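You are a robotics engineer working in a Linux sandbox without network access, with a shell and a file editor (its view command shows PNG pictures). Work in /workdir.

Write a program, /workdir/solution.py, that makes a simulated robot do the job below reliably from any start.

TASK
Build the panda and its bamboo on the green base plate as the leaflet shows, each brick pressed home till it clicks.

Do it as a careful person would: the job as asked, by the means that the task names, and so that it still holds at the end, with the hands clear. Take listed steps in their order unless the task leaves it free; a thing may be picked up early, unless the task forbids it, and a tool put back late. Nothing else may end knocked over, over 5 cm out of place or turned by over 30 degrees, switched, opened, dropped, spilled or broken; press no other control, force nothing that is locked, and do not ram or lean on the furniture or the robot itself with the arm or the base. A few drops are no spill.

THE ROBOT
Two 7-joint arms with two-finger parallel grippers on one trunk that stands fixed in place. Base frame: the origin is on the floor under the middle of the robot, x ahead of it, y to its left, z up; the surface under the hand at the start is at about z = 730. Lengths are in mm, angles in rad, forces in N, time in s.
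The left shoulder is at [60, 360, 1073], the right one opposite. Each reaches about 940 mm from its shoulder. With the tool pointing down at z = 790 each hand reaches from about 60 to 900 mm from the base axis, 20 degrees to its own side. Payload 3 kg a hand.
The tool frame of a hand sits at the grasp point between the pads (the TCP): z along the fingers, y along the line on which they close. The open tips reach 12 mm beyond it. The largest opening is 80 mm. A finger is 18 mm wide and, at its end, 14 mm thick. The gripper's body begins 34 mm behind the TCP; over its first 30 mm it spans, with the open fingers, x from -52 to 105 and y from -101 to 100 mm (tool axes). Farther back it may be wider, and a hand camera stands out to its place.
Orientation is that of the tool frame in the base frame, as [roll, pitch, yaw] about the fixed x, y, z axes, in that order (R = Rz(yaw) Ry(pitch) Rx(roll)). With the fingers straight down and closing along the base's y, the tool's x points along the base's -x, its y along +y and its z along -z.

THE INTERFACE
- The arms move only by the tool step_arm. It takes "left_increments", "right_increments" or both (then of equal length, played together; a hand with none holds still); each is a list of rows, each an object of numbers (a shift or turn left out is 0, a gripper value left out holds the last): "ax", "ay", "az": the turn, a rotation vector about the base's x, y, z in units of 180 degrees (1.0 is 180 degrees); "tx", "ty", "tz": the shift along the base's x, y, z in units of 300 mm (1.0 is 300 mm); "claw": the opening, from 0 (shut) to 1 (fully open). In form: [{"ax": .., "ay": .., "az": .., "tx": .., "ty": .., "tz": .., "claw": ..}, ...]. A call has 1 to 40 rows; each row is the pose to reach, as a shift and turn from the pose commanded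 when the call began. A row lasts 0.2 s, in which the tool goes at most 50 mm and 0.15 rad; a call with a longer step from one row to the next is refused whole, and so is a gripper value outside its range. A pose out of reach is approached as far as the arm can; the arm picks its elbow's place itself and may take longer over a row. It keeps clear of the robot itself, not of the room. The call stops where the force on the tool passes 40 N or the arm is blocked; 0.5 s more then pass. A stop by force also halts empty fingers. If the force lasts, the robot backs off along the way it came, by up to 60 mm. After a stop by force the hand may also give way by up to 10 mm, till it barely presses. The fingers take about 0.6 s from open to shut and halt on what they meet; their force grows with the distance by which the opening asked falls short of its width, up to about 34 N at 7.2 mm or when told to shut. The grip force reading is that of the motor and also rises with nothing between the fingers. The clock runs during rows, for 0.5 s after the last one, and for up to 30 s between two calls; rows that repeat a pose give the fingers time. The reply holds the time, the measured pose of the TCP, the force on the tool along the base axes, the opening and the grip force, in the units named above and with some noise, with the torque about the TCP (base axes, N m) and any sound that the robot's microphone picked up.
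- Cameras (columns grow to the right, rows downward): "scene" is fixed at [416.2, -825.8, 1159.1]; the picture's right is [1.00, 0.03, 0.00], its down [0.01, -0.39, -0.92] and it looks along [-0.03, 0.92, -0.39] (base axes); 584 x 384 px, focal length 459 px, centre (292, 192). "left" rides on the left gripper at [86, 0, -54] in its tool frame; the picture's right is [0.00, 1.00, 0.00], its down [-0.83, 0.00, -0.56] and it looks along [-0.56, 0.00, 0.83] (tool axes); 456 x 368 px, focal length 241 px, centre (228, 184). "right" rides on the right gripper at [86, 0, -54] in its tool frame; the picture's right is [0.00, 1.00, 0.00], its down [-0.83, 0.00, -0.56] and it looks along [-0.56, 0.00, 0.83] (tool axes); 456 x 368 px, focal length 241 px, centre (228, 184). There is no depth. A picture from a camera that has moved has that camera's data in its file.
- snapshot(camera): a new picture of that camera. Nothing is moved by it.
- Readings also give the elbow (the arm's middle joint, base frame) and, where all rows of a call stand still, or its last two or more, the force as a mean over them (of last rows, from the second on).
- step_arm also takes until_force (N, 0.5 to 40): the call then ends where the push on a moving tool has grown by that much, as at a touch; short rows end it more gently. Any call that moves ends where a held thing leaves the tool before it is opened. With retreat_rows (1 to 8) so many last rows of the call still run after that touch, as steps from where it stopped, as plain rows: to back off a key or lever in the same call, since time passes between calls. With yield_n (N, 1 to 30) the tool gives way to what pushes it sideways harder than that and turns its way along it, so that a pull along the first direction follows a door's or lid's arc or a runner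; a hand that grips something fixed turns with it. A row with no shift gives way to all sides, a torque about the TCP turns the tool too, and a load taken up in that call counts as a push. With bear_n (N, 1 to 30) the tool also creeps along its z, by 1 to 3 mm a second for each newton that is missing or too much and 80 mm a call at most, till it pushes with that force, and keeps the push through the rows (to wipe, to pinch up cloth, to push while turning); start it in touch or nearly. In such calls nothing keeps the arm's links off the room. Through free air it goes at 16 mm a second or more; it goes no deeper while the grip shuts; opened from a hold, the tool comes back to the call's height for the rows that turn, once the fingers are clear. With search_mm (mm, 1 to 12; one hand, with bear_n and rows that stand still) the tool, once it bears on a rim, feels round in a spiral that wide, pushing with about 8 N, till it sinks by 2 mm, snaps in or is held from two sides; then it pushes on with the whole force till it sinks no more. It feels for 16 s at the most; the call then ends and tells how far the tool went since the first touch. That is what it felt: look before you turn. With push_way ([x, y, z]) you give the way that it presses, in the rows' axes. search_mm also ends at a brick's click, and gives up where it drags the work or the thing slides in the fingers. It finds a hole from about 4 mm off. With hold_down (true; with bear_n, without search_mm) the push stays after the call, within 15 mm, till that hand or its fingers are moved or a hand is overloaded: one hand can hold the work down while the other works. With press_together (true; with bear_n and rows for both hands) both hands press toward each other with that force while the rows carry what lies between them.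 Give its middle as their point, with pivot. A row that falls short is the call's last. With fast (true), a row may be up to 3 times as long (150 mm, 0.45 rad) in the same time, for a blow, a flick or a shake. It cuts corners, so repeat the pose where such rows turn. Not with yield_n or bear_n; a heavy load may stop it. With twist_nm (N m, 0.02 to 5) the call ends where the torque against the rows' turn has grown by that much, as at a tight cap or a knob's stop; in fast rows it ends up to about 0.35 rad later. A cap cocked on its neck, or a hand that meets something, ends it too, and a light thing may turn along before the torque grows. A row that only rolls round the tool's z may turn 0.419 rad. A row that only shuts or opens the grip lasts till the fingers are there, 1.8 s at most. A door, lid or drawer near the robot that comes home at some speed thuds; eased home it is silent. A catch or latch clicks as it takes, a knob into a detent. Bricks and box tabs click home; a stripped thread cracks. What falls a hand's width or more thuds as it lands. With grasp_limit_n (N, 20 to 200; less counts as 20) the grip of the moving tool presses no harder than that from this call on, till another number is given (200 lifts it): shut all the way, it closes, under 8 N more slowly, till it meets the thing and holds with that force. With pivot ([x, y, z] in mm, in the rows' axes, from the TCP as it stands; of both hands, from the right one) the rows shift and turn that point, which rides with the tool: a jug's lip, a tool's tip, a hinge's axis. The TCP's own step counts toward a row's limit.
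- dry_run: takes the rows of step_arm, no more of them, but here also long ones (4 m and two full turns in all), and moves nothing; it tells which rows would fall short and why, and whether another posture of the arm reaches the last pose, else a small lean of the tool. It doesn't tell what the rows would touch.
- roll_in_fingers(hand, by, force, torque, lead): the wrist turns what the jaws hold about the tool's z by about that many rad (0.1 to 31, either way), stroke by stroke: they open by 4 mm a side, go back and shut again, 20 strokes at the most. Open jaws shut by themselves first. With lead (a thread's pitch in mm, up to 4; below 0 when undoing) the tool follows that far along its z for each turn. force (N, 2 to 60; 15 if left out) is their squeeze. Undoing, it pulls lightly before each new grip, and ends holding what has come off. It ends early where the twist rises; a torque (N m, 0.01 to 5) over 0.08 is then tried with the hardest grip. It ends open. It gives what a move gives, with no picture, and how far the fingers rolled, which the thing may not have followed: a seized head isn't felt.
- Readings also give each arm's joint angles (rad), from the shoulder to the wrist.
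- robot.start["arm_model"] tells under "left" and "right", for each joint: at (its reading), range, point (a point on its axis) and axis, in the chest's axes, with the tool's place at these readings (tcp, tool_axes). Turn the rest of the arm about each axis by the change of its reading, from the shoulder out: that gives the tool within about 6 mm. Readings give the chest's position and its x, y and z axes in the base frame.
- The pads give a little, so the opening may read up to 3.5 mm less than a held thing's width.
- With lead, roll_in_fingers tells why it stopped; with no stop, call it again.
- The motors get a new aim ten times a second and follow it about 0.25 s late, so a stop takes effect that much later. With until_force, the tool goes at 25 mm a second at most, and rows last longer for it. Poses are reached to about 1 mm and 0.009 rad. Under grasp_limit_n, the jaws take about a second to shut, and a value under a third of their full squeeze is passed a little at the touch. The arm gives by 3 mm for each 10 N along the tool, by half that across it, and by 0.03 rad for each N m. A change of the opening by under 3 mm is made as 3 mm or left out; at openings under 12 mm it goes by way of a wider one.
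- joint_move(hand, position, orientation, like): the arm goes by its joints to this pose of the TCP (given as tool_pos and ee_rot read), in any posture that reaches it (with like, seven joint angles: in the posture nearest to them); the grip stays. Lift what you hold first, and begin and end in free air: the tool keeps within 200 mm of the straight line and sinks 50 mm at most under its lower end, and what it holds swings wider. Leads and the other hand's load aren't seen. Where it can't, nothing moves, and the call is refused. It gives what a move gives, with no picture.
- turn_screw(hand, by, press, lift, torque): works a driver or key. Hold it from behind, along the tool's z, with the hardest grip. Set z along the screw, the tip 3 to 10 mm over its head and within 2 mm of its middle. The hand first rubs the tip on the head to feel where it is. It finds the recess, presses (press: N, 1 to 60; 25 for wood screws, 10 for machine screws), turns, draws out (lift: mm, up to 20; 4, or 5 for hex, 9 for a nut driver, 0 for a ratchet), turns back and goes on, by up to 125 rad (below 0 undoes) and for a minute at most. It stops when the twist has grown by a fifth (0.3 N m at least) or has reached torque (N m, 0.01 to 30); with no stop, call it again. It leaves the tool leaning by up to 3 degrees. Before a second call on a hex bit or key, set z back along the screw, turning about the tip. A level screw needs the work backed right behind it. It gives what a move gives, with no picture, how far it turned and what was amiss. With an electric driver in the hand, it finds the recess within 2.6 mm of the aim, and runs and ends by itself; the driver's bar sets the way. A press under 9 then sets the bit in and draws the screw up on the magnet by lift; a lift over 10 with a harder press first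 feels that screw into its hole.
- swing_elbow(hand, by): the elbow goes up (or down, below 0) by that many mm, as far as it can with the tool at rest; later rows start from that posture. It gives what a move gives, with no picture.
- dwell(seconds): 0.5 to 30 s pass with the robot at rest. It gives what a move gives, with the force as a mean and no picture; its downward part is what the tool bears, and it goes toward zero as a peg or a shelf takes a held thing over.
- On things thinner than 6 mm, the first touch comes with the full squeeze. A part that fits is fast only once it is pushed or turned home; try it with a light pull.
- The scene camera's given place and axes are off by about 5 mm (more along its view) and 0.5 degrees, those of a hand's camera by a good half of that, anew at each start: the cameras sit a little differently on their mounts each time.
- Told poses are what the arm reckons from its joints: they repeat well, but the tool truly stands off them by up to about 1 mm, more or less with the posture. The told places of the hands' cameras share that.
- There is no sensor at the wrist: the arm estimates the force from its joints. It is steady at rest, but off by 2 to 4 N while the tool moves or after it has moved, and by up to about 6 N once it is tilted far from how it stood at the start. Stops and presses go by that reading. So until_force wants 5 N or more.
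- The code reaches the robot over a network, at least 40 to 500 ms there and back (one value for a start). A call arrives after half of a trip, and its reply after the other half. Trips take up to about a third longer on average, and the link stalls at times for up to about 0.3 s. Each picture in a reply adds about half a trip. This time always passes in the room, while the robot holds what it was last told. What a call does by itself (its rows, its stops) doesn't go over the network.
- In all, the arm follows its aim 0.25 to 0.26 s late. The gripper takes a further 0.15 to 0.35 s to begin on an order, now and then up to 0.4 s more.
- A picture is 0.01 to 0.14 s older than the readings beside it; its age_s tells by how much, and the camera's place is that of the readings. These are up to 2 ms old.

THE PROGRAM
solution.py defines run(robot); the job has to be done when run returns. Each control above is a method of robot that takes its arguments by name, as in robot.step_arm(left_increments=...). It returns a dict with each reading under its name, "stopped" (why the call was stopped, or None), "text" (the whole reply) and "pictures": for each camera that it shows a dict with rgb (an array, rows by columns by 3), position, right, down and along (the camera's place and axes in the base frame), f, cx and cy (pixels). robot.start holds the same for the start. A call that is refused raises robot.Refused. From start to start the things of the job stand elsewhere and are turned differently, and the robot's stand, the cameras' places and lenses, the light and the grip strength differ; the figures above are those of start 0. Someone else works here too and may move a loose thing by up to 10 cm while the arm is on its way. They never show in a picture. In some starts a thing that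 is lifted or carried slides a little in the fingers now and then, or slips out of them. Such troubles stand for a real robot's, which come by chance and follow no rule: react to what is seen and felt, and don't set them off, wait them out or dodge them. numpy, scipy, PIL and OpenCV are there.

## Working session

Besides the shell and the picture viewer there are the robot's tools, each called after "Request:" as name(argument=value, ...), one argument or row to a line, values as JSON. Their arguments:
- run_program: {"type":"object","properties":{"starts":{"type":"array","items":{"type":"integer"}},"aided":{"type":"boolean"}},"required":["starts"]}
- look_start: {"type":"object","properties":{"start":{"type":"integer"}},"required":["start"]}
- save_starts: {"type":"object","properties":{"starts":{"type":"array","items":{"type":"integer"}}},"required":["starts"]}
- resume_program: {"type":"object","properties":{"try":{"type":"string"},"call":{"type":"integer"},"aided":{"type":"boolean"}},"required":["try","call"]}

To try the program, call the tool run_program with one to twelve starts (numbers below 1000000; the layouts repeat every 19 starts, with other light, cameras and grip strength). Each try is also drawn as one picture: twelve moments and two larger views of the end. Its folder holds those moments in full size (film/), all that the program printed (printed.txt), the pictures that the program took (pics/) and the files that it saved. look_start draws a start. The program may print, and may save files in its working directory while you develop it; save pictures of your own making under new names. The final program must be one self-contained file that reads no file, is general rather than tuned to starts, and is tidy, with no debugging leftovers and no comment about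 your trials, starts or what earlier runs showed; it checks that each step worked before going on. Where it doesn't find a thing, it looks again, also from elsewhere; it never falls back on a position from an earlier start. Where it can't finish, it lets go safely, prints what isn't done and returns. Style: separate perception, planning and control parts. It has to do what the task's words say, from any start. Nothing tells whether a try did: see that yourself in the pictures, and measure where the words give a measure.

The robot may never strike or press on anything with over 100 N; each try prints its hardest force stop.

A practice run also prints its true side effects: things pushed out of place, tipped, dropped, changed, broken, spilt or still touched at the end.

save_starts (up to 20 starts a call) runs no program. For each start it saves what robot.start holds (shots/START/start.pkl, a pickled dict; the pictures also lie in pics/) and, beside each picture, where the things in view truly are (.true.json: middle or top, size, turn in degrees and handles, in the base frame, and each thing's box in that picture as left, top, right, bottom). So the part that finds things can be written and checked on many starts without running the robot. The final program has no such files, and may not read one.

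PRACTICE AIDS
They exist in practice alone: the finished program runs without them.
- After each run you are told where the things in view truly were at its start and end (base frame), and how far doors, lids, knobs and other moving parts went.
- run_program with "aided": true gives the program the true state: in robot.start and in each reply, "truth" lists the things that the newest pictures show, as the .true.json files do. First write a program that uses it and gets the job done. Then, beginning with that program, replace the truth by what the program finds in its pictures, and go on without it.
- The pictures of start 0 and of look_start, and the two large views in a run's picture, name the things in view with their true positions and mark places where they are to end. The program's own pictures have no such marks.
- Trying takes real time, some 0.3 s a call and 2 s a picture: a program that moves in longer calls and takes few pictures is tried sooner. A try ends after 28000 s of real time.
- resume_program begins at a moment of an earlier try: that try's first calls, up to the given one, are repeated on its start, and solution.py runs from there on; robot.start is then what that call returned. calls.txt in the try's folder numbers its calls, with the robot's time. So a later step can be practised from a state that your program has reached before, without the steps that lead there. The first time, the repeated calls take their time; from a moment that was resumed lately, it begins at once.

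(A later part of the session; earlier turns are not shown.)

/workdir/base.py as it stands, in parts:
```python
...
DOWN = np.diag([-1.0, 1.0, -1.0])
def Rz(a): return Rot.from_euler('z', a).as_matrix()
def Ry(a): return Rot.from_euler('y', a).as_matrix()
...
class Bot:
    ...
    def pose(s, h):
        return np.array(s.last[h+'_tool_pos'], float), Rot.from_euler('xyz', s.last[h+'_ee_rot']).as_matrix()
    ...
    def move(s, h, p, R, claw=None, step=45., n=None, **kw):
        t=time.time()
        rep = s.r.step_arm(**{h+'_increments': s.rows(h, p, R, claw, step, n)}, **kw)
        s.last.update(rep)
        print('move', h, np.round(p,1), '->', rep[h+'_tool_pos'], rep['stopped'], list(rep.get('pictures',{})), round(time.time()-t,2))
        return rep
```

View /workdir/v/a.png

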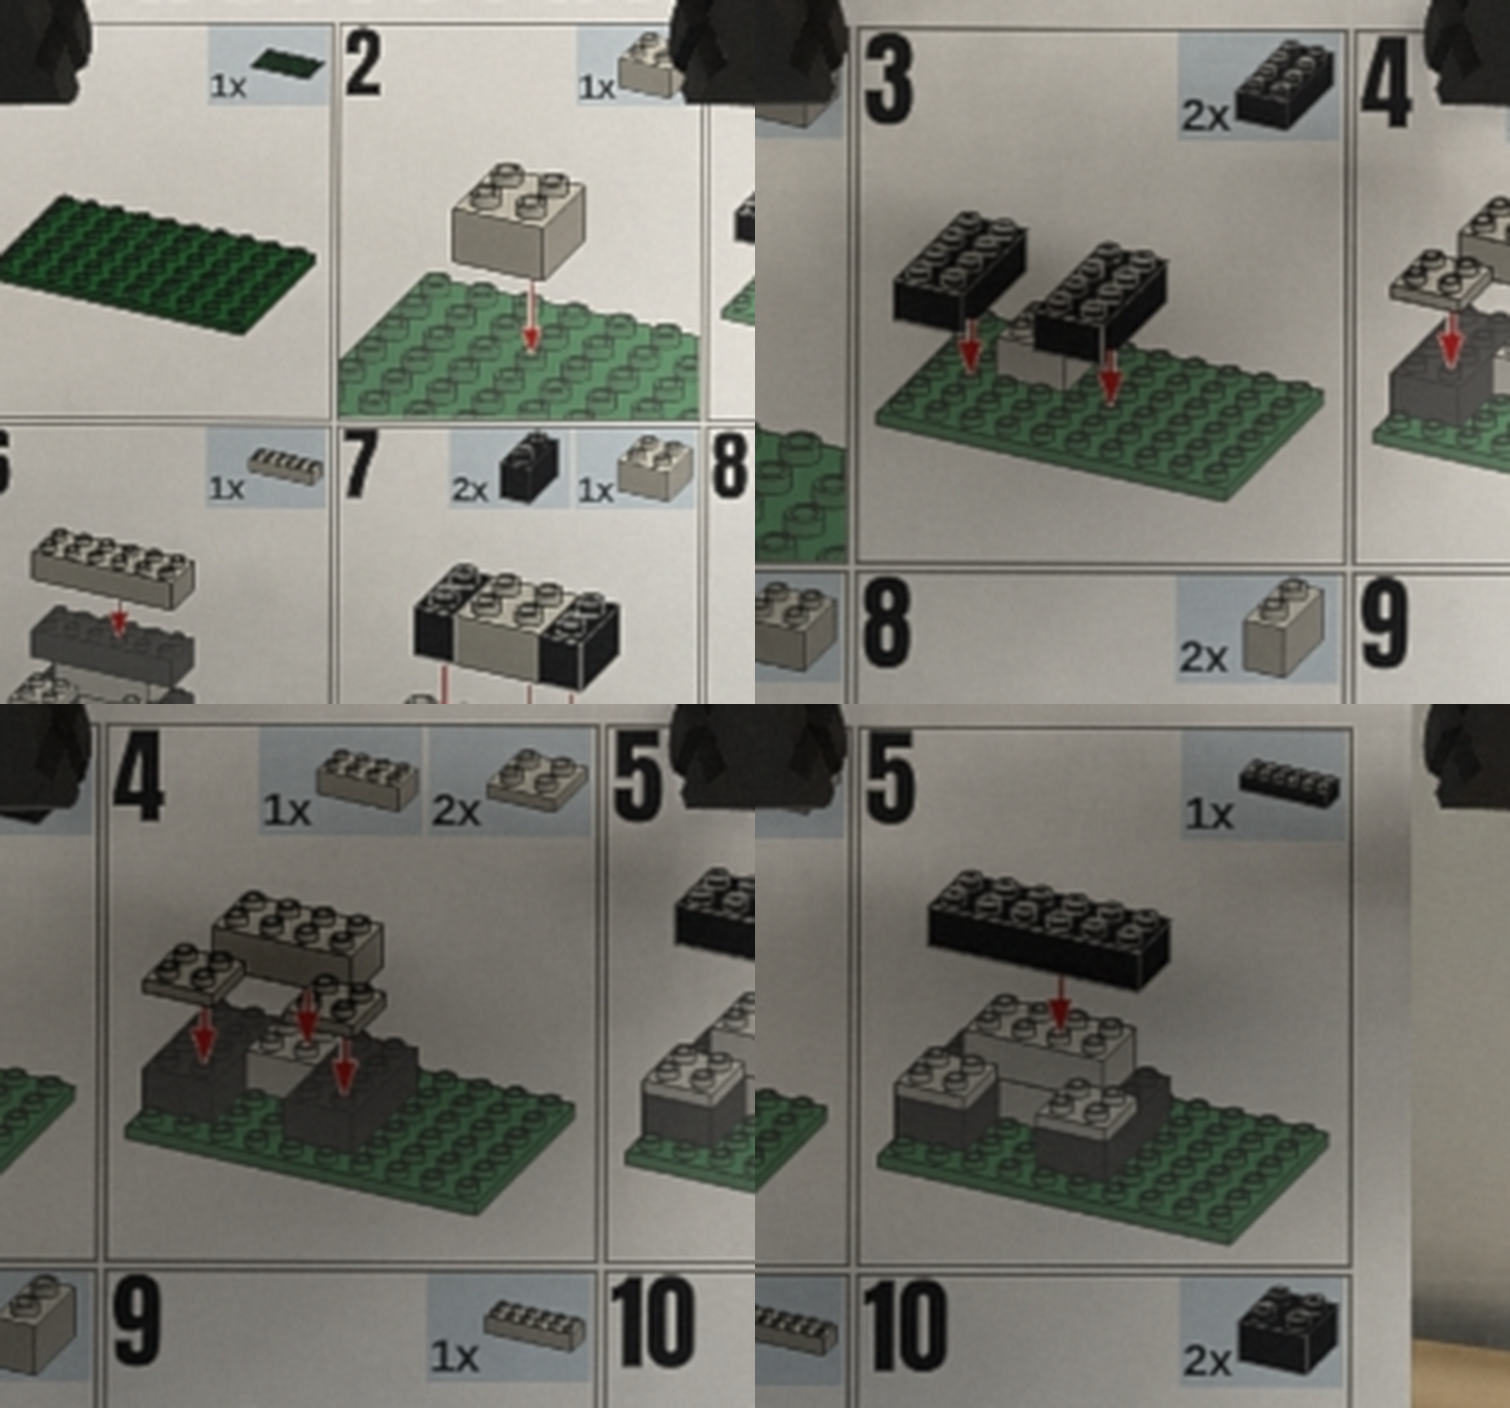

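View /workdir/v/b.png

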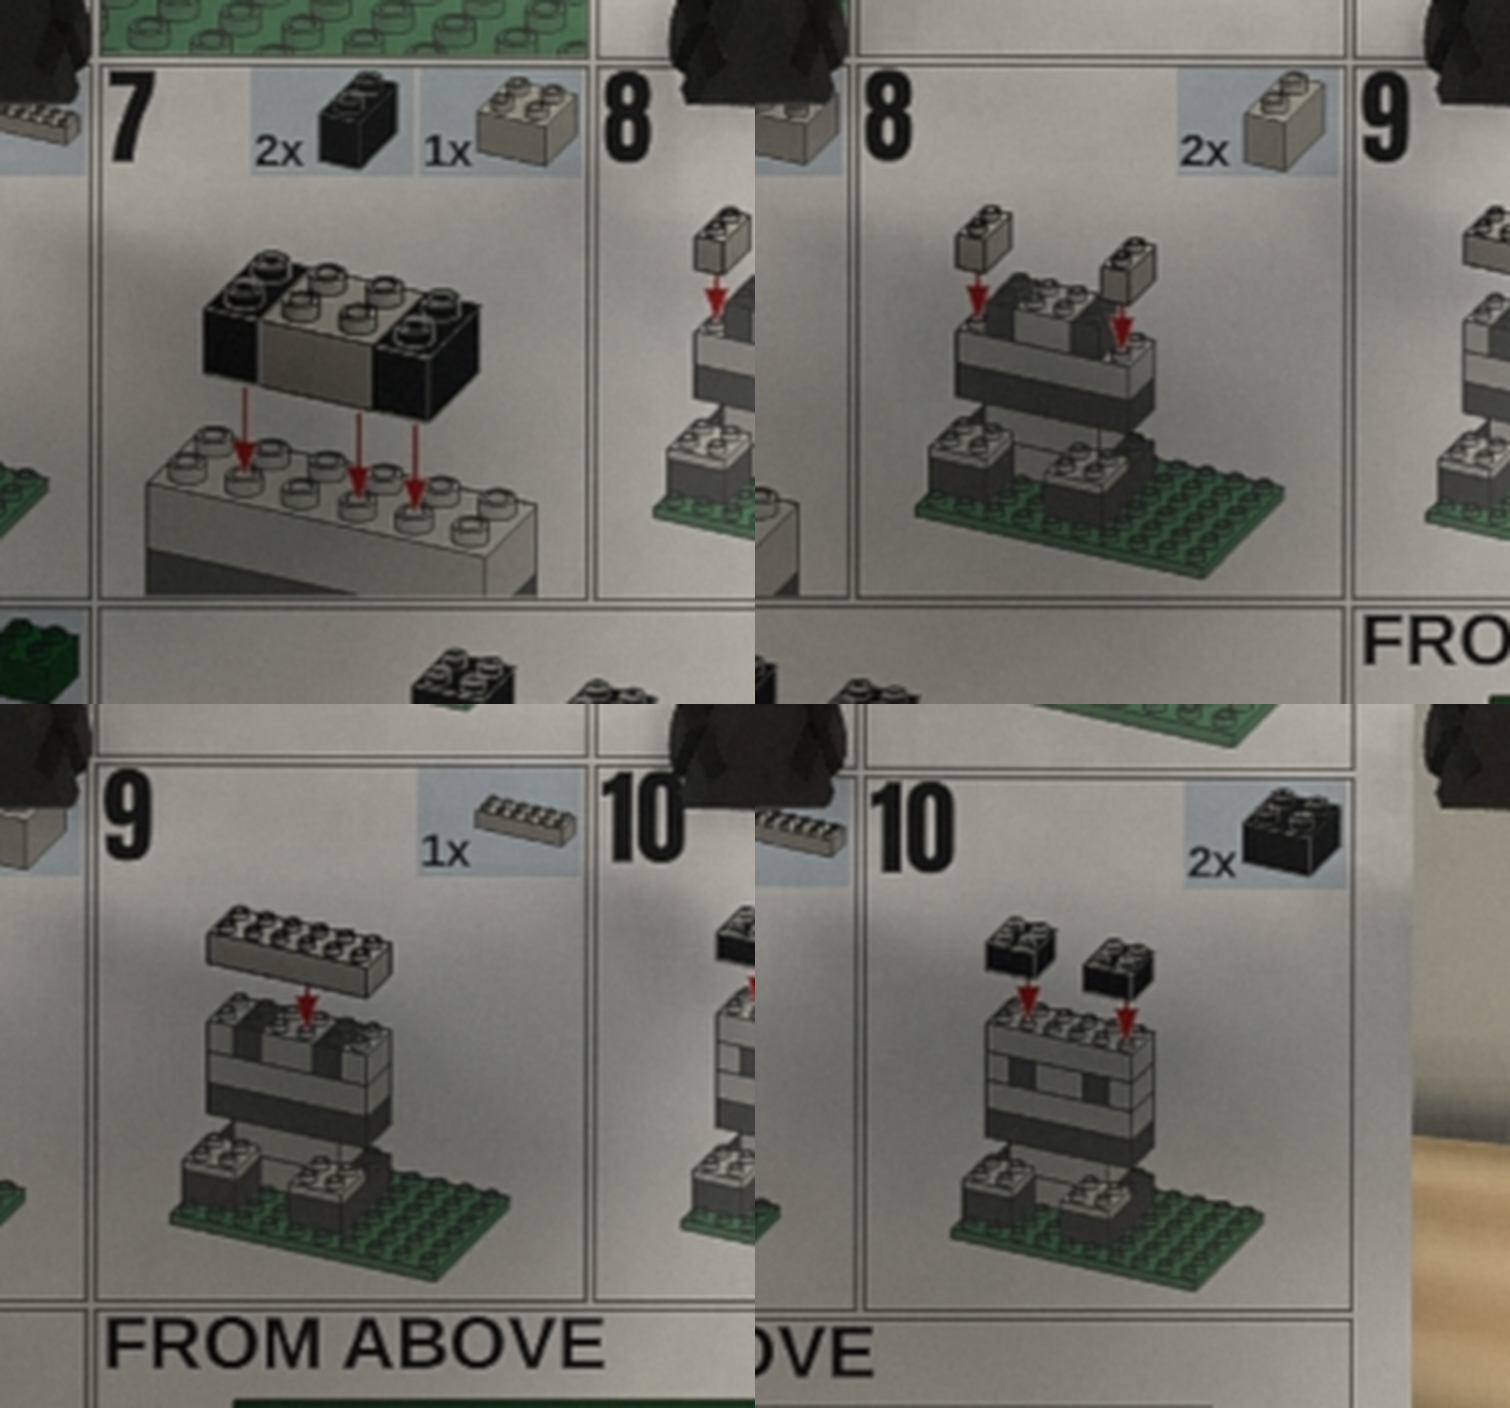

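View /workdir/v/c.png

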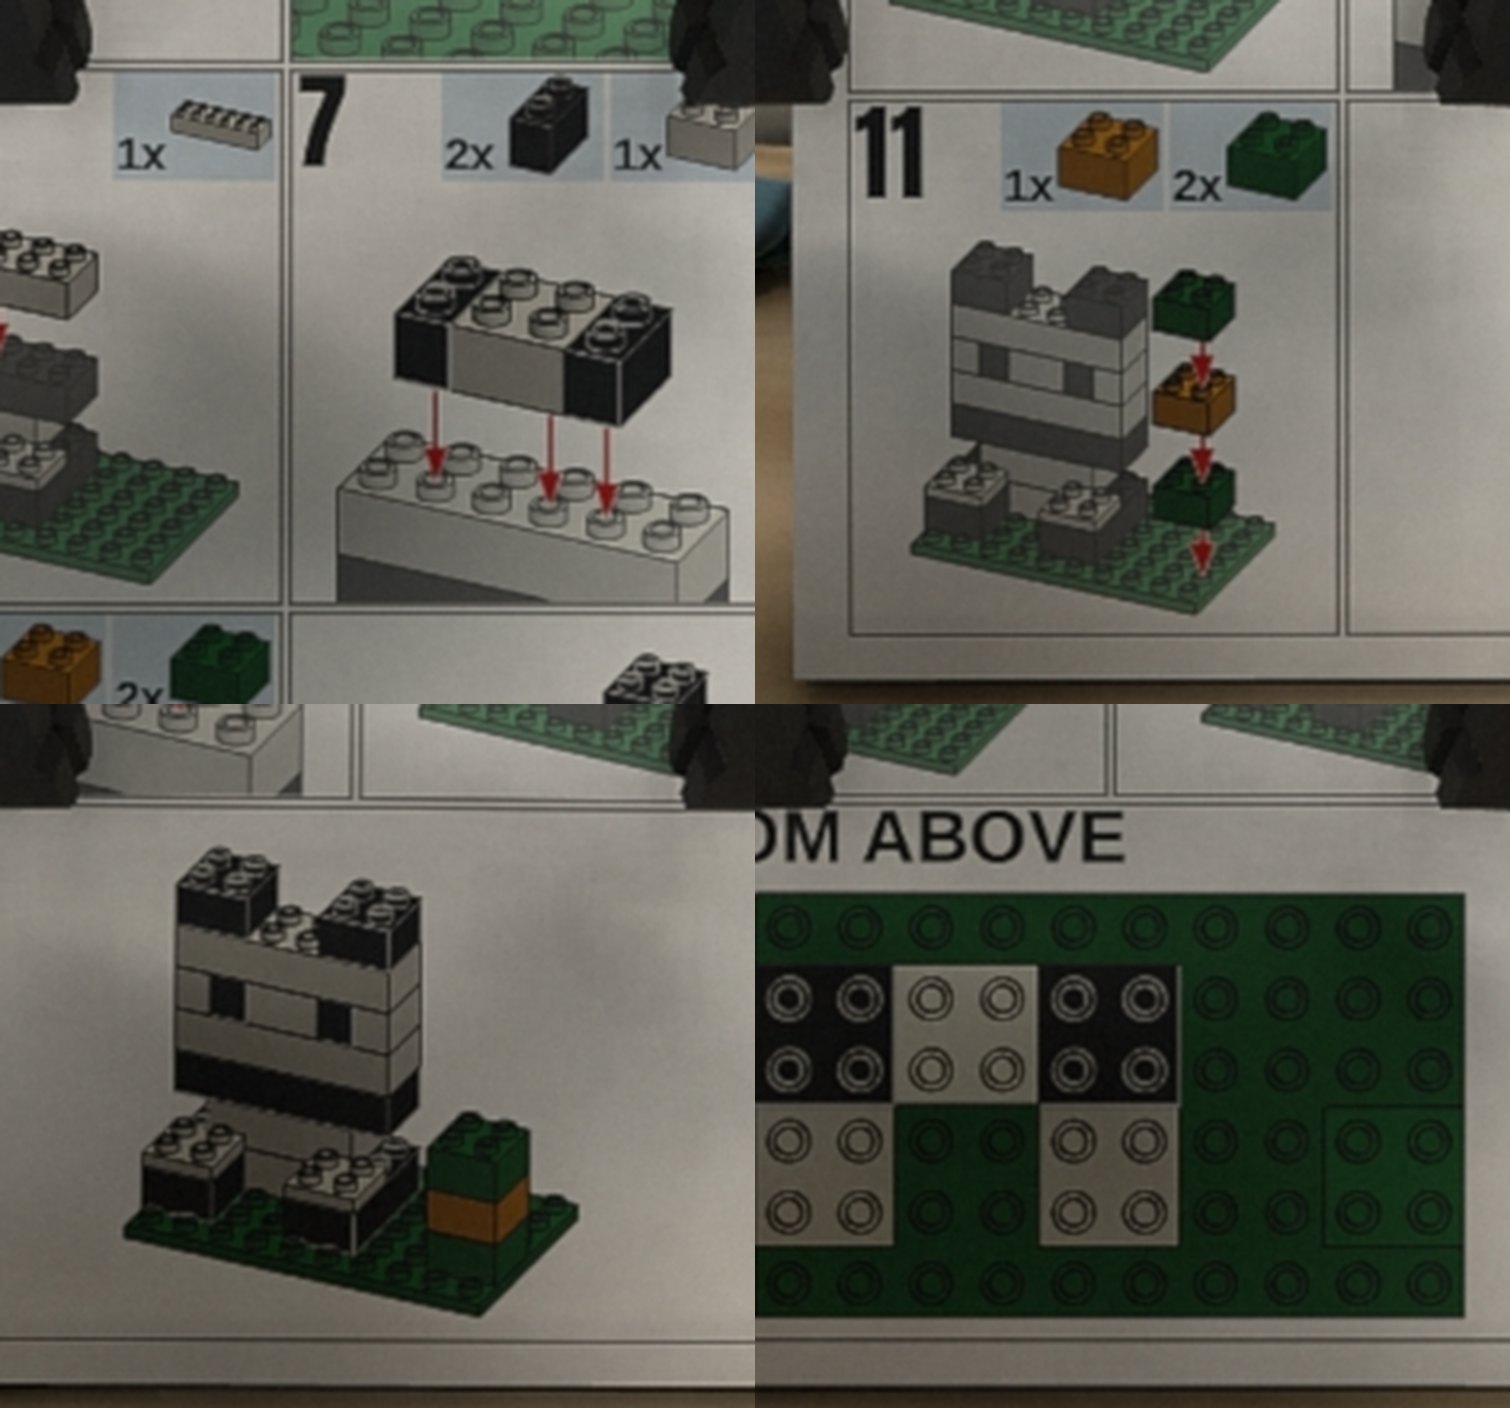

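```bash
cd /workdir
cat base.py > solution.py; cat >> solution.py <<'EOF'
def brief(rep,h='right'):
    keys=[k for k in rep if k not in ('text','truth','pictures') and not k.startswith(('left' if h=='right' else 'right','chest')) and 'joint' not in k and 'elbow' not in k]
    print('   ',{k:rep[k] for k in keys})
def run(robot):
    b = Bot(robot)
    pics=[]
    def snap(tag):
        p=robot.snapshot(camera='right')['pictures']['right']; p['tag']=tag; p['pose']=b.pose('right'); p['w']=b.last['right_gripper_width']; pics.append(p)
    b.move('left', [400, 450, 1050], DOWN)
    # calibration views of the plate
    c=np.array([515,54,742.4])
    for yaw,pitch,dist in [(-10,0,170),(-10,25,170),(-10,-15,170),(60,0,170),(-80,0,170),(-10,0,260),(-10,34,300)]:
        R=Rz(np.radians(yaw))@Ry(np.radians(pitch))@DOWN
        cam=c-R@np.array([-.65,0,.76])*dist+R@np.array([0,0,0.])
        cam=c-R@np.array([-.5,0,.866])*dist
        b.move('right',cam-R@np.array([86,0,-54.]),R); snap('cal')
    R=Rz(np.radians(32))@DOWN
    b.move('right',[391,-334,830],R,claw=0.7); snap('over')
    b.move('right',[391,-334,780],R); snap('near')
    brief(b.move('right',[391,-334,753],R)); snap('at')
    brief(b.move('right',b.pose('right')[0],R,claw=0)); snap('grip')
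    brief(b.move('right',[391,-334,800],R)); snap('lift')
    a=np.radians(-100); u=np.array([np.cos(a),np.sin(a),0]); v=np.array([-u[1],u[0],0])
    t=c+u*(3-5)*16+v*(4-3)*16
    R=Rz(np.radians(-10))@DOWN
    b.move('right',t+[0,0,17+50],R); snap('hover50')
    b.move('right',t+[0,0,17+20],R); snap('hover20')
    for i in range(3): brief(b.move('right',t+[0,0,17+8],R))
    snap('hover8')
    for i in range(12):
        rep=robot.step_arm(right_increments=[dict(tz=-1.5/300)]*3); b.last.update(rep); brief(rep)
        if rep['stopped']: break
    print(rep['text'])
    snap('pressed')
    rep=robot.step_arm(right_increments=[dict(claw=0.6)]); b.last.update(rep); brief(rep)
    b.move('right',t+[0,0,17+50],R); snap('after')
    pickle.dump(pics,open('pics.pkl','wb'))
EOF
```

```text
(no output)
```

Request:
run_program(
  starts=[0],
  aided=true,
)

```text
start 0: the program ran to its end; ended at 63 s after 49 calls; force stops 0; side effects: none; picture: runs/004_start0/film.png
truly, at the start (base frame, mm): green base plate middle [515.0, 54.0, 741.0], turned 80.0 degrees; white two-by-two brick middle [341.0, 533.0, 742.0], turned 34.0 degrees; black two-by-four brick middle [335.0, 52.0, 748.0], turned -112.0 degrees; black two-by-four brick middle [626.0, -9.0, 748.0], turned 160.0 degrees; white two-by-two building plate middle [651.0, 280.0, 739.0], turned 8.0 degrees; white two-by-two building plate middle [522.0, 477.0, 740.0], turned -57.0 degrees; white two-by-four brick middle [611.0, 463.0, 748.0], turned -60.0 degrees; black two-by-six brick middle [428.0, -160.0, 748.0], turned -89.0 degrees; white two-by-six brick middle [356.0, -230.0, 748.0], turned -91.0 degrees; white two-by-two brick middle [391.0, -334.0, 748.0], turned 122.0 degrees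; black one-by-two brick middle [492.0, 410.0, 748.0], turned 35.0 degrees; black one-by-two brick middle [412.0, 199.0, 748.0], turned 119.0 degrees; white one-by-two brick middle [378.0, -141.0, 748.0], turned 130.0 degrees; white one-by-two brick middle [300.0, 387.0, 748.0], turned 78.0 degrees; white two-by-six brick middle [613.0, -287.0, 748.0], turned 73.0 degrees; black two-by-two brick middle [288.0, -137.0, 748.0], turned 76.0 degrees
truly, at the end (base frame, mm): green base plate middle [515.0, 55.0, 741.0], turned 80.0 degrees; white two-by-two brick middle [341.0, 533.0, 742.0], turned 34.0 degrees; black two-by-four brick middle [335.0, 52.0, 748.0], turned -112.0 degrees; black two-by-four brick middle [626.0, -9.0, 748.0], turned 160.0 degrees; white two-by-two building plate middle [651.0, 280.0, 739.0], turned 8.0 degrees; white two-by-two building plate middle [522.0, 477.0, 740.0], turned -57.0 degrees; white two-by-four brick middle [611.0, 463.0, 748.0], turned -60.0 degrees; black two-by-six brick middle [428.0, -160.0, 748.0], turned -89.0 degrees; white two-by-six brick middle [356.0, -229.0, 748.0], turned -91.0 degrees; white two-by-two brick middle [539.0, 84.0, 758.0], turned 80.0 degrees; black one-by-two brick middle [492.0, 410.0, 748.0], turned 35.0 degrees; black one-by-two brick middle [412.0, 199.0, 748.0], turned 119.0 degrees; white one-by-two brick middle [378.0, -141.0, 748.0], turned 130.0 degrees; white one-by-two brick middle [300.0, 387.0, 748.0], turned 78.0 degrees; white two-by-six brick middle [613.0, -287.0, 748.0], turned 73.0 degrees; black two-by-two brick middle [288.0, -137.0, 748.0], turned 76.0 degrees
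.97, 16.57], 'right_moment': [0.11, 0.27, -0.04], 'right_gripper_width': 30.8, 'right_grasp_force': 33.8}
    {'stopped': None, 'time': 54.9, 'right_tool_pos': [537.1, 83.4, 763.7], 'right_ee_rot': [-3.142, -0.004, 2.969], 'right_wrist_force': [-3.9, -3.2, 20.5], 'right_mean force': [-4.01, -3.34, 20.68], 'right_moment': [0.07, 0.33, -0.03], 'right_gripper_width': 30.8, 'right_grasp_force': 33.9}
    {'stopped': None, 'time': 56.3, 'right_tool_pos': [537.3, 83.5, 763.6], 'right_ee_rot': [-3.142, -0.004, 2.969], 'right_wrist_force': [-4.7, -3.9, 22.7], 'right_mean force': [-4.82, -4.12, 22.77], 'right_moment': [0.07, 0.32, -0.02], 'right_gripper_width': 30.8, 'right_grasp_force': 33.1}
    {'stopped': None, 'time': 57.7, 'right_tool_pos': [537.5, 83.6, 763.6], 'right_ee_rot': [-3.142, -0.004, 2.969], 'right_wrist_force': [-6.4, -5.5, 26.9], 'right_mean force': [-6.38, -5.59, 26.94], 'right_moment': [0.07, 0.33, 0.0], 'right_gripper_width': 30.8, 'right_grasp_force': 33.9}
    {'stopped': None, 'time': 59.1, 'right_tool_pos': [537.6, 83.7, 763.6], 'right_ee_rot': [-3.142, -0.002, 2.969], 'right_wrist_force': [-6.9, -6.1, 28.9], 'right_mean force': [-7.2, -6.35, 29.1], 'right_moment': [0.04, 0.35, -0.03], 'right_gripper_width': 30.8, 'right_grasp_force': 34.0}
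time: 59.1
left_tool_pos: [399.3, 449.7, 1050.7]
left_ee_rot: [3.14, 0.0, 3.14]
left_wrist_force: [0.1, -0.4, -0.6]
left_mean force: [0.1, -0.48, -0.59]
left_moment: [0.0, -0.02, 0.03]
left_gripper_width: 80.2
left_grasp_force: 0.0
left_joint angles: [-0.044, -0.609, -0.206, 2.697, -0.136, 1.047, -0.147]
left_elbow: [-55.0, 372.1, 1378.0]
right_tool_pos: [537.6, 83.7, 763.6]
right_ee_rot: [-3.142, -0.002, 2.969]
right_wrist_force: [-6.9, -6.1, 28.9]
right_mean force: [-7.2, -6.35, 29.1]
right_moment: [0.04, 0.35, -0.03]
right_gripper_width: 30.8
right_grasp_force: 34.0
right_joint angles: [0.869, 0.78, -0.126, 1.766, 0.161, 0.607, 0.82]
right_elbow: [249.0, -151.9, 1240.1]
right joints allow a turn about the tool's z of: [1.571, -5.061]
chest position: [-0.4, -0.2, 1072.9]
chest axes: [[1.0, 0.0, 0.0006], [0.0, 1.0, 0.0002], [-0.0006, -0.0002, 1.0]]
    {'stopped': None, 'time': 61.5, 'right_tool_pos': [537.8, 83.6, 763.2], 'right_ee_rot': [-3.142, -0.002, 2.967], 'right_wrist_force': [-0.8, -0.2, 0.0], 'right_mean force': [-0.83, -0.16, 1.47], 'right_moment': [0.23, -0.09, -0.06], 'right_gripper_width': 47.9, 'right_grasp_force': 0.0}
move right [536.3  82.7 809.4] -> [534.6, 82.0, 795.4] None [] 2.48
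```

```bash
cd /workdir; sed "s/right_//g; s/'//g; s/stopped: None, //" runs/004_start0/printed.txt | head -42 | cut -c1-230; cat > sheet.py <<'EOF'
import numpy as np, cv2
def sheet(ims, path, cols=4, k=1.0, labels=None):
    ims=[np.ascontiguousarray(cv2.resize(i,None,fx=k,fy=k,interpolation=cv2.INTER_CUBIC)) for i in ims]
    if labels:
        for i,l in zip(ims,labels): cv2.putText(i,str(l),(4,14),0,0.45,(255,0,255),1,cv2.LINE_AA)
    H=max(i.shape[0] for i in ims); W=max(i.shape[1] for i in ims)
    ims=[np.pad(i,((0,H-i.shape[0]),(0,W-i.shape[1]),(0,0))) for i in ims]
    while len(ims)%cols: ims.append(np.zeros_like(ims[0]))
    cv2.imwrite(path,np.vstack([np.hstack(ims[i:i+cols]) for i in range(0,len(ims),cols)])[...,::-1])
EOF
python3 -c "
import pickle; from sheet import *
P=pickle.load(open('runs/004_start0/pics.pkl','rb'))
P=P[:1]+P[2:]
sheet([p['rgb'] for p in P],'v/a.png',4,1.0,[p['tag'] for p in P])"
```

```text
move left [ 400  450 1050] -> [400.0, 449.8, 1050.5] None [] 3.27
move right [516.   53.8 835.6] -> [515.5, 53.9, 835.3] None [] 4.13
move right [554.7  47.  826.5] -> [553.8, 46.8, 827.2] None [] 2.37
move right [492.2  58.  832.7] -> [493.4, 58.0, 832.9] None [] 2.51
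move right [515.5  54.9 835.6] -> [516.0, 54.3, 834.8] None [] 3.3
move right [515.2  53.  835.6] -> [514.9, 53.4, 835.6] None [] 5.25
move right [471.7  61.6 913.6] -> [471.4, 61.4, 914.0] None [] 3.37
move right [576.1  43.2 948.8] -> [576.3, 43.6, 948.6] None [] 2.19
move right [ 391 -334  830] -> [391.8, -333.8, 829.6] None [] 3.56
move right [ 391 -334  780] -> [391.2, -333.3, 781.1] None [] 1.2
move right [ 391 -334  753] -> [390.1, -334.9, 752.0] None [] 2.14
    {time: 30.1, tool_pos: [390.1, -334.9, 752.0], ee_rot: [-3.14, 0.0, -2.585], wrist_force: [-0.5, 0.4, 0.7], moment: [0.11, -0.06, -0.11], gripper_width: 55.9, grasp_force: 0.0}
move right [ 390.1 -334.9  752. ] -> [390.2, -334.9, 752.1] None [] 4.71
    {time: 32.1, tool_pos: [390.2, -334.9, 752.1], ee_rot: [-3.14, 0.0, -2.585], wrist_force: [-0.4, 0.4, 0.7], moment: [0.12, -0.05, -0.09], gripper_width: 31.2, grasp_force: 34.4}
move right [ 391 -334  800] -> [390.4, -333.9, 800.8] None [] 3.08
    {time: 33.7, tool_pos: [390.4, -333.9, 800.8], ee_rot: [-3.14, 0.0, -2.585], wrist_force: [0.1, -0.3, -2.0], moment: [0.15, 0.04, -0.1], gripper_width: 31.2, grasp_force: 33.9}
move right [536.3  82.7 809.4] -> [536.2, 82.7, 808.7] None [] 7.18
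move right [536.3  82.7 779.4] -> [537.1, 82.4, 779.6] None [] 2.5
move right [536.3  82.7 767.4] -> [536.3, 82.5, 768.2] None [] 2.22
    {time: 39.8, tool_pos: [536.3, 82.5, 768.2], ee_rot: [-3.138, -0.004, 2.967], wrist_force: [-0.4, -0.9, 0.4], moment: [0.24, -0.11, -0.1], gripper_width: 30.8, grasp_force: 33.4}
move right [536.3  82.7 767.4] -> [536.0, 83.2, 766.8] None [] 2.42
    {time: 40.8, tool_pos: [536.0, 83.2, 766.8], ee_rot: [-3.14, 0.005, 2.967], wrist_force: [0.4, -1.4, 0.6], moment: [0.29, -0.02, -0.16], gripper_width: 30.8, grasp_force: 33.6}
move right [536.3  82.7 767.4] -> [536.1, 82.1, 766.9] None [] 1.99
    {time: 41.8, tool_pos: [536.1, 82.1, 766.9], ee_rot: [-3.14, 0.005, 2.967], wrist_force: [0.5, 0.3, -0.4], moment: [0.17, 0.1, -0.13], gripper_width: 30.8, grasp_force: 33.4}
    {time: 43.7, tool_pos: [536.1, 82.1, 765.9], ee_rot: [-3.14, 0.005, 2.967], wrist_force: [0.8, -0.1, 0.1], mean force: [0.73, -0.11, 0.1], moment: [0.21, 0.08, -0.16], gripper_width: 30.8, grasp_force: 33.4}
    {time: 45.1, tool_pos: [535.9, 82.5, 764.3], ee_rot: [-3.14, 0.005, 2.967], wrist_force: [0.4, 0.2, 0.5], mean force: [0.55, 0.27, 0.44], moment: [0.2, 0.04, -0.14], gripper_width: 30.8, grasp_force: 33.5}
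    {time: 46.5, tool_pos: [536.1, 82.3, 763.9], ee_rot: [-3.14, 0.005, 2.967], wrist_force: [-0.4, -0.4, 3.0], mean force: [-0.45, -0.32, 2.65], moment: [0.23, 0.04, -0.07], gripper_width: 30.8, grasp_force: 33.4}
    {time: 47.9, tool_pos: [536.4, 82.5, 763.8], ee_rot: [3.141, 0.002, 2.969], wrist_force: [-1.9, -1.4, 7.4], mean force: [-1.59, -1.43, 7.02], moment: [0.18, 0.09, -0.06], gripper_width: 30.8, grasp_force: 33.4}
    {time: 49.3, tool_pos: [536.6, 83.0, 763.8], ee_rot: [-3.142, -0.002, 2.969], wrist_force: [-2.4, -2.0, 9.5], mean force: [-2.3, -1.94, 9.32], moment: [0.18, 0.14, -0.03], gripper_width: 30.8, grasp_force: 33.7}
    {time: 50.7, tool_pos: [536.9, 83.3, 763.8], ee_rot: [-3.142, -0.002, 2.967], wrist_force: [-1.2, -0.7, 12.5], mean force: [-1.79, -1.27, 12.16], moment: [0.12, 0.19, -0.05], gripper_width: 30.8, grasp_force: 33.2}
    {time: 52.1, tool_pos: [537.0, 83.3, 763.8], ee_rot: [-3.142, -0.002, 2.969], wrist_force: [-1.9, -1.2, 14.5], mean force: [-1.9, -1.33, 14.5], moment: [0.1, 0.21, -0.05], gripper_width: 30.8, grasp_force: 33.3}
    {time: 53.4, tool_pos: [537.0, 83.3, 763.8], ee_rot: [-3.142, -0.002, 2.969], wrist_force: [-2.5, -1.9, 16.5], mean force: [-2.59, -1.97, 16.57], moment: [0.11, 0.27, -0.04], gripper_width: 30.8, grasp_force: 33.8}
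    {time: 54.9, tool_pos: [537.1, 83.4, 763.7], ee_rot: [-3.142, -0.004, 2.969], wrist_force: [-3.9, -3.2, 20.5], mean force: [-4.01, -3.34, 20.68], moment: [0.07, 0.33, -0.03], gripper_width: 30.8, grasp_force: 33.9}
    {time: 56.3, tool_pos: [537.3, 83.5, 763.6], ee_rot: [-3.142, -0.004, 2.969], wrist_force: [-4.7, -3.9, 22.7], mean force: [-4.82, -4.12, 22.77], moment: [0.07, 0.32, -0.02], gripper_width: 30.8, grasp_force: 33.1}
    {time: 57.7, tool_pos: [537.5, 83.6, 763.6], ee_rot: [-3.142, -0.004, 2.969], wrist_force: [-6.4, -5.5, 26.9], mean force: [-6.38, -5.59, 26.94], moment: [0.07, 0.33, 0.0], gripper_width: 30.8, grasp_force: 33.9}
    {time: 59.1, tool_pos: [537.6, 83.7, 763.6], ee_rot: [-3.142, -0.002, 2.969], wrist_force: [-6.9, -6.1, 28.9], mean force: [-7.2, -6.35, 29.1], moment: [0.04, 0.35, -0.03], gripper_width: 30.8, grasp_force: 34.0}
time: 59.1
left_tool_pos: [399.3, 449.7, 1050.7]
left_ee_rot: [3.14, 0.0, 3.14]
left_wrist_force: [0.1, -0.4, -0.6]
left_mean force: [0.1, -0.48, -0.59]
left_moment: [0.0, -0.02, 0.03]
```

View /workdir/v/a.png

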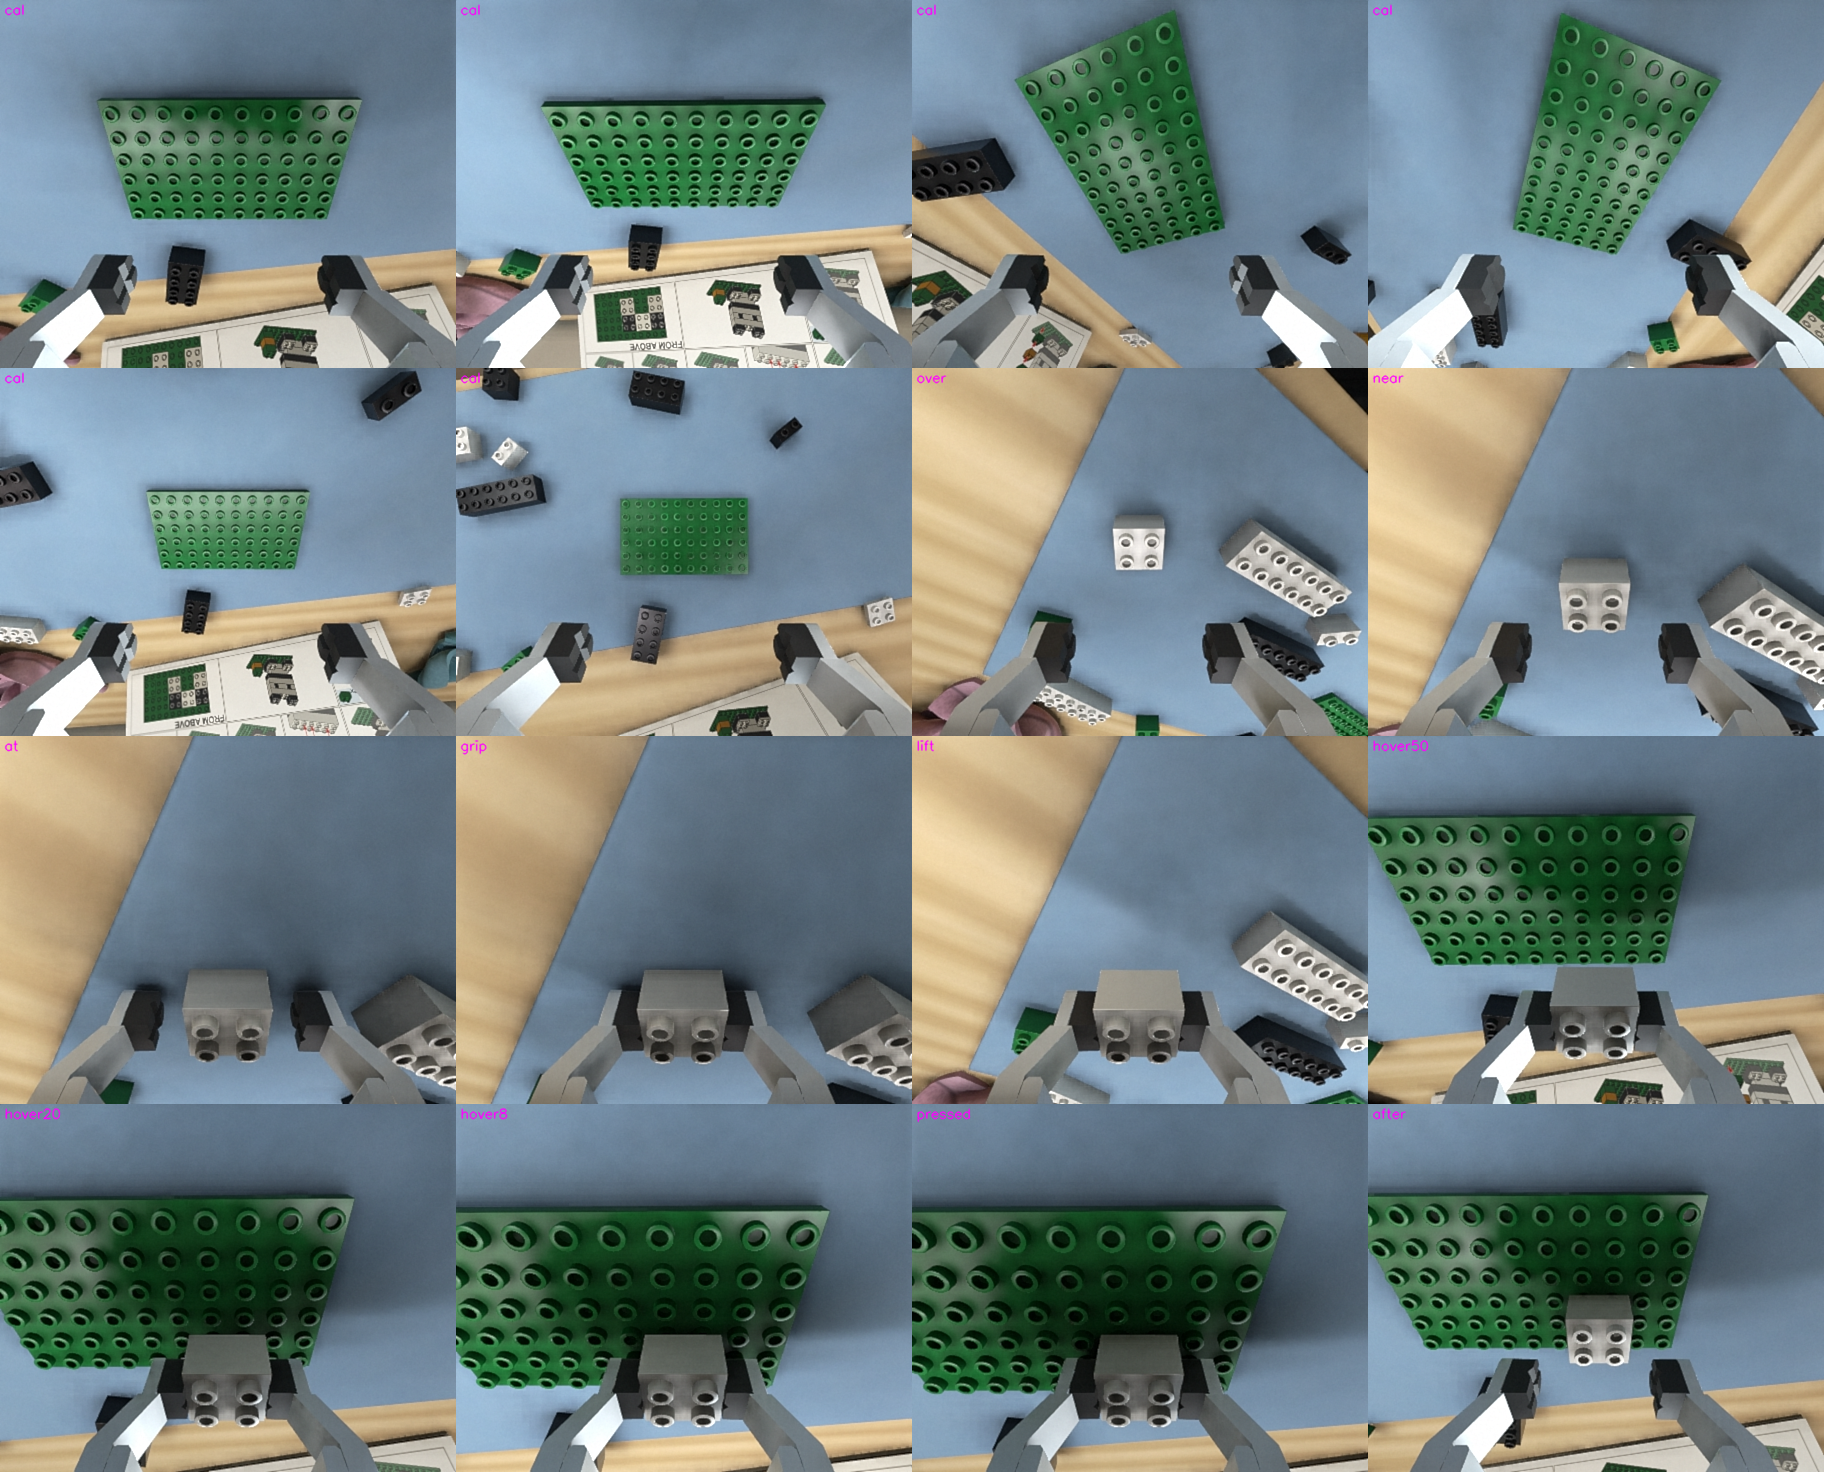

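```bash
cd /workdir; python3 -c "
import pickle; from sheet import *
P=pickle.load(open('runs/004_start0/pics.pkl','rb'))
T={p['tag']:p for p in P}
sheet([T['hover20']['rgb'][170:340,130:330],T['lift']['rgb'][170:340,130:330],T['near']['rgb'][160:330,180:380],T['hover8']['rgb'][80:250,200:400]],'v/a.png',2,4.0)"
```

```text
(no output)
```

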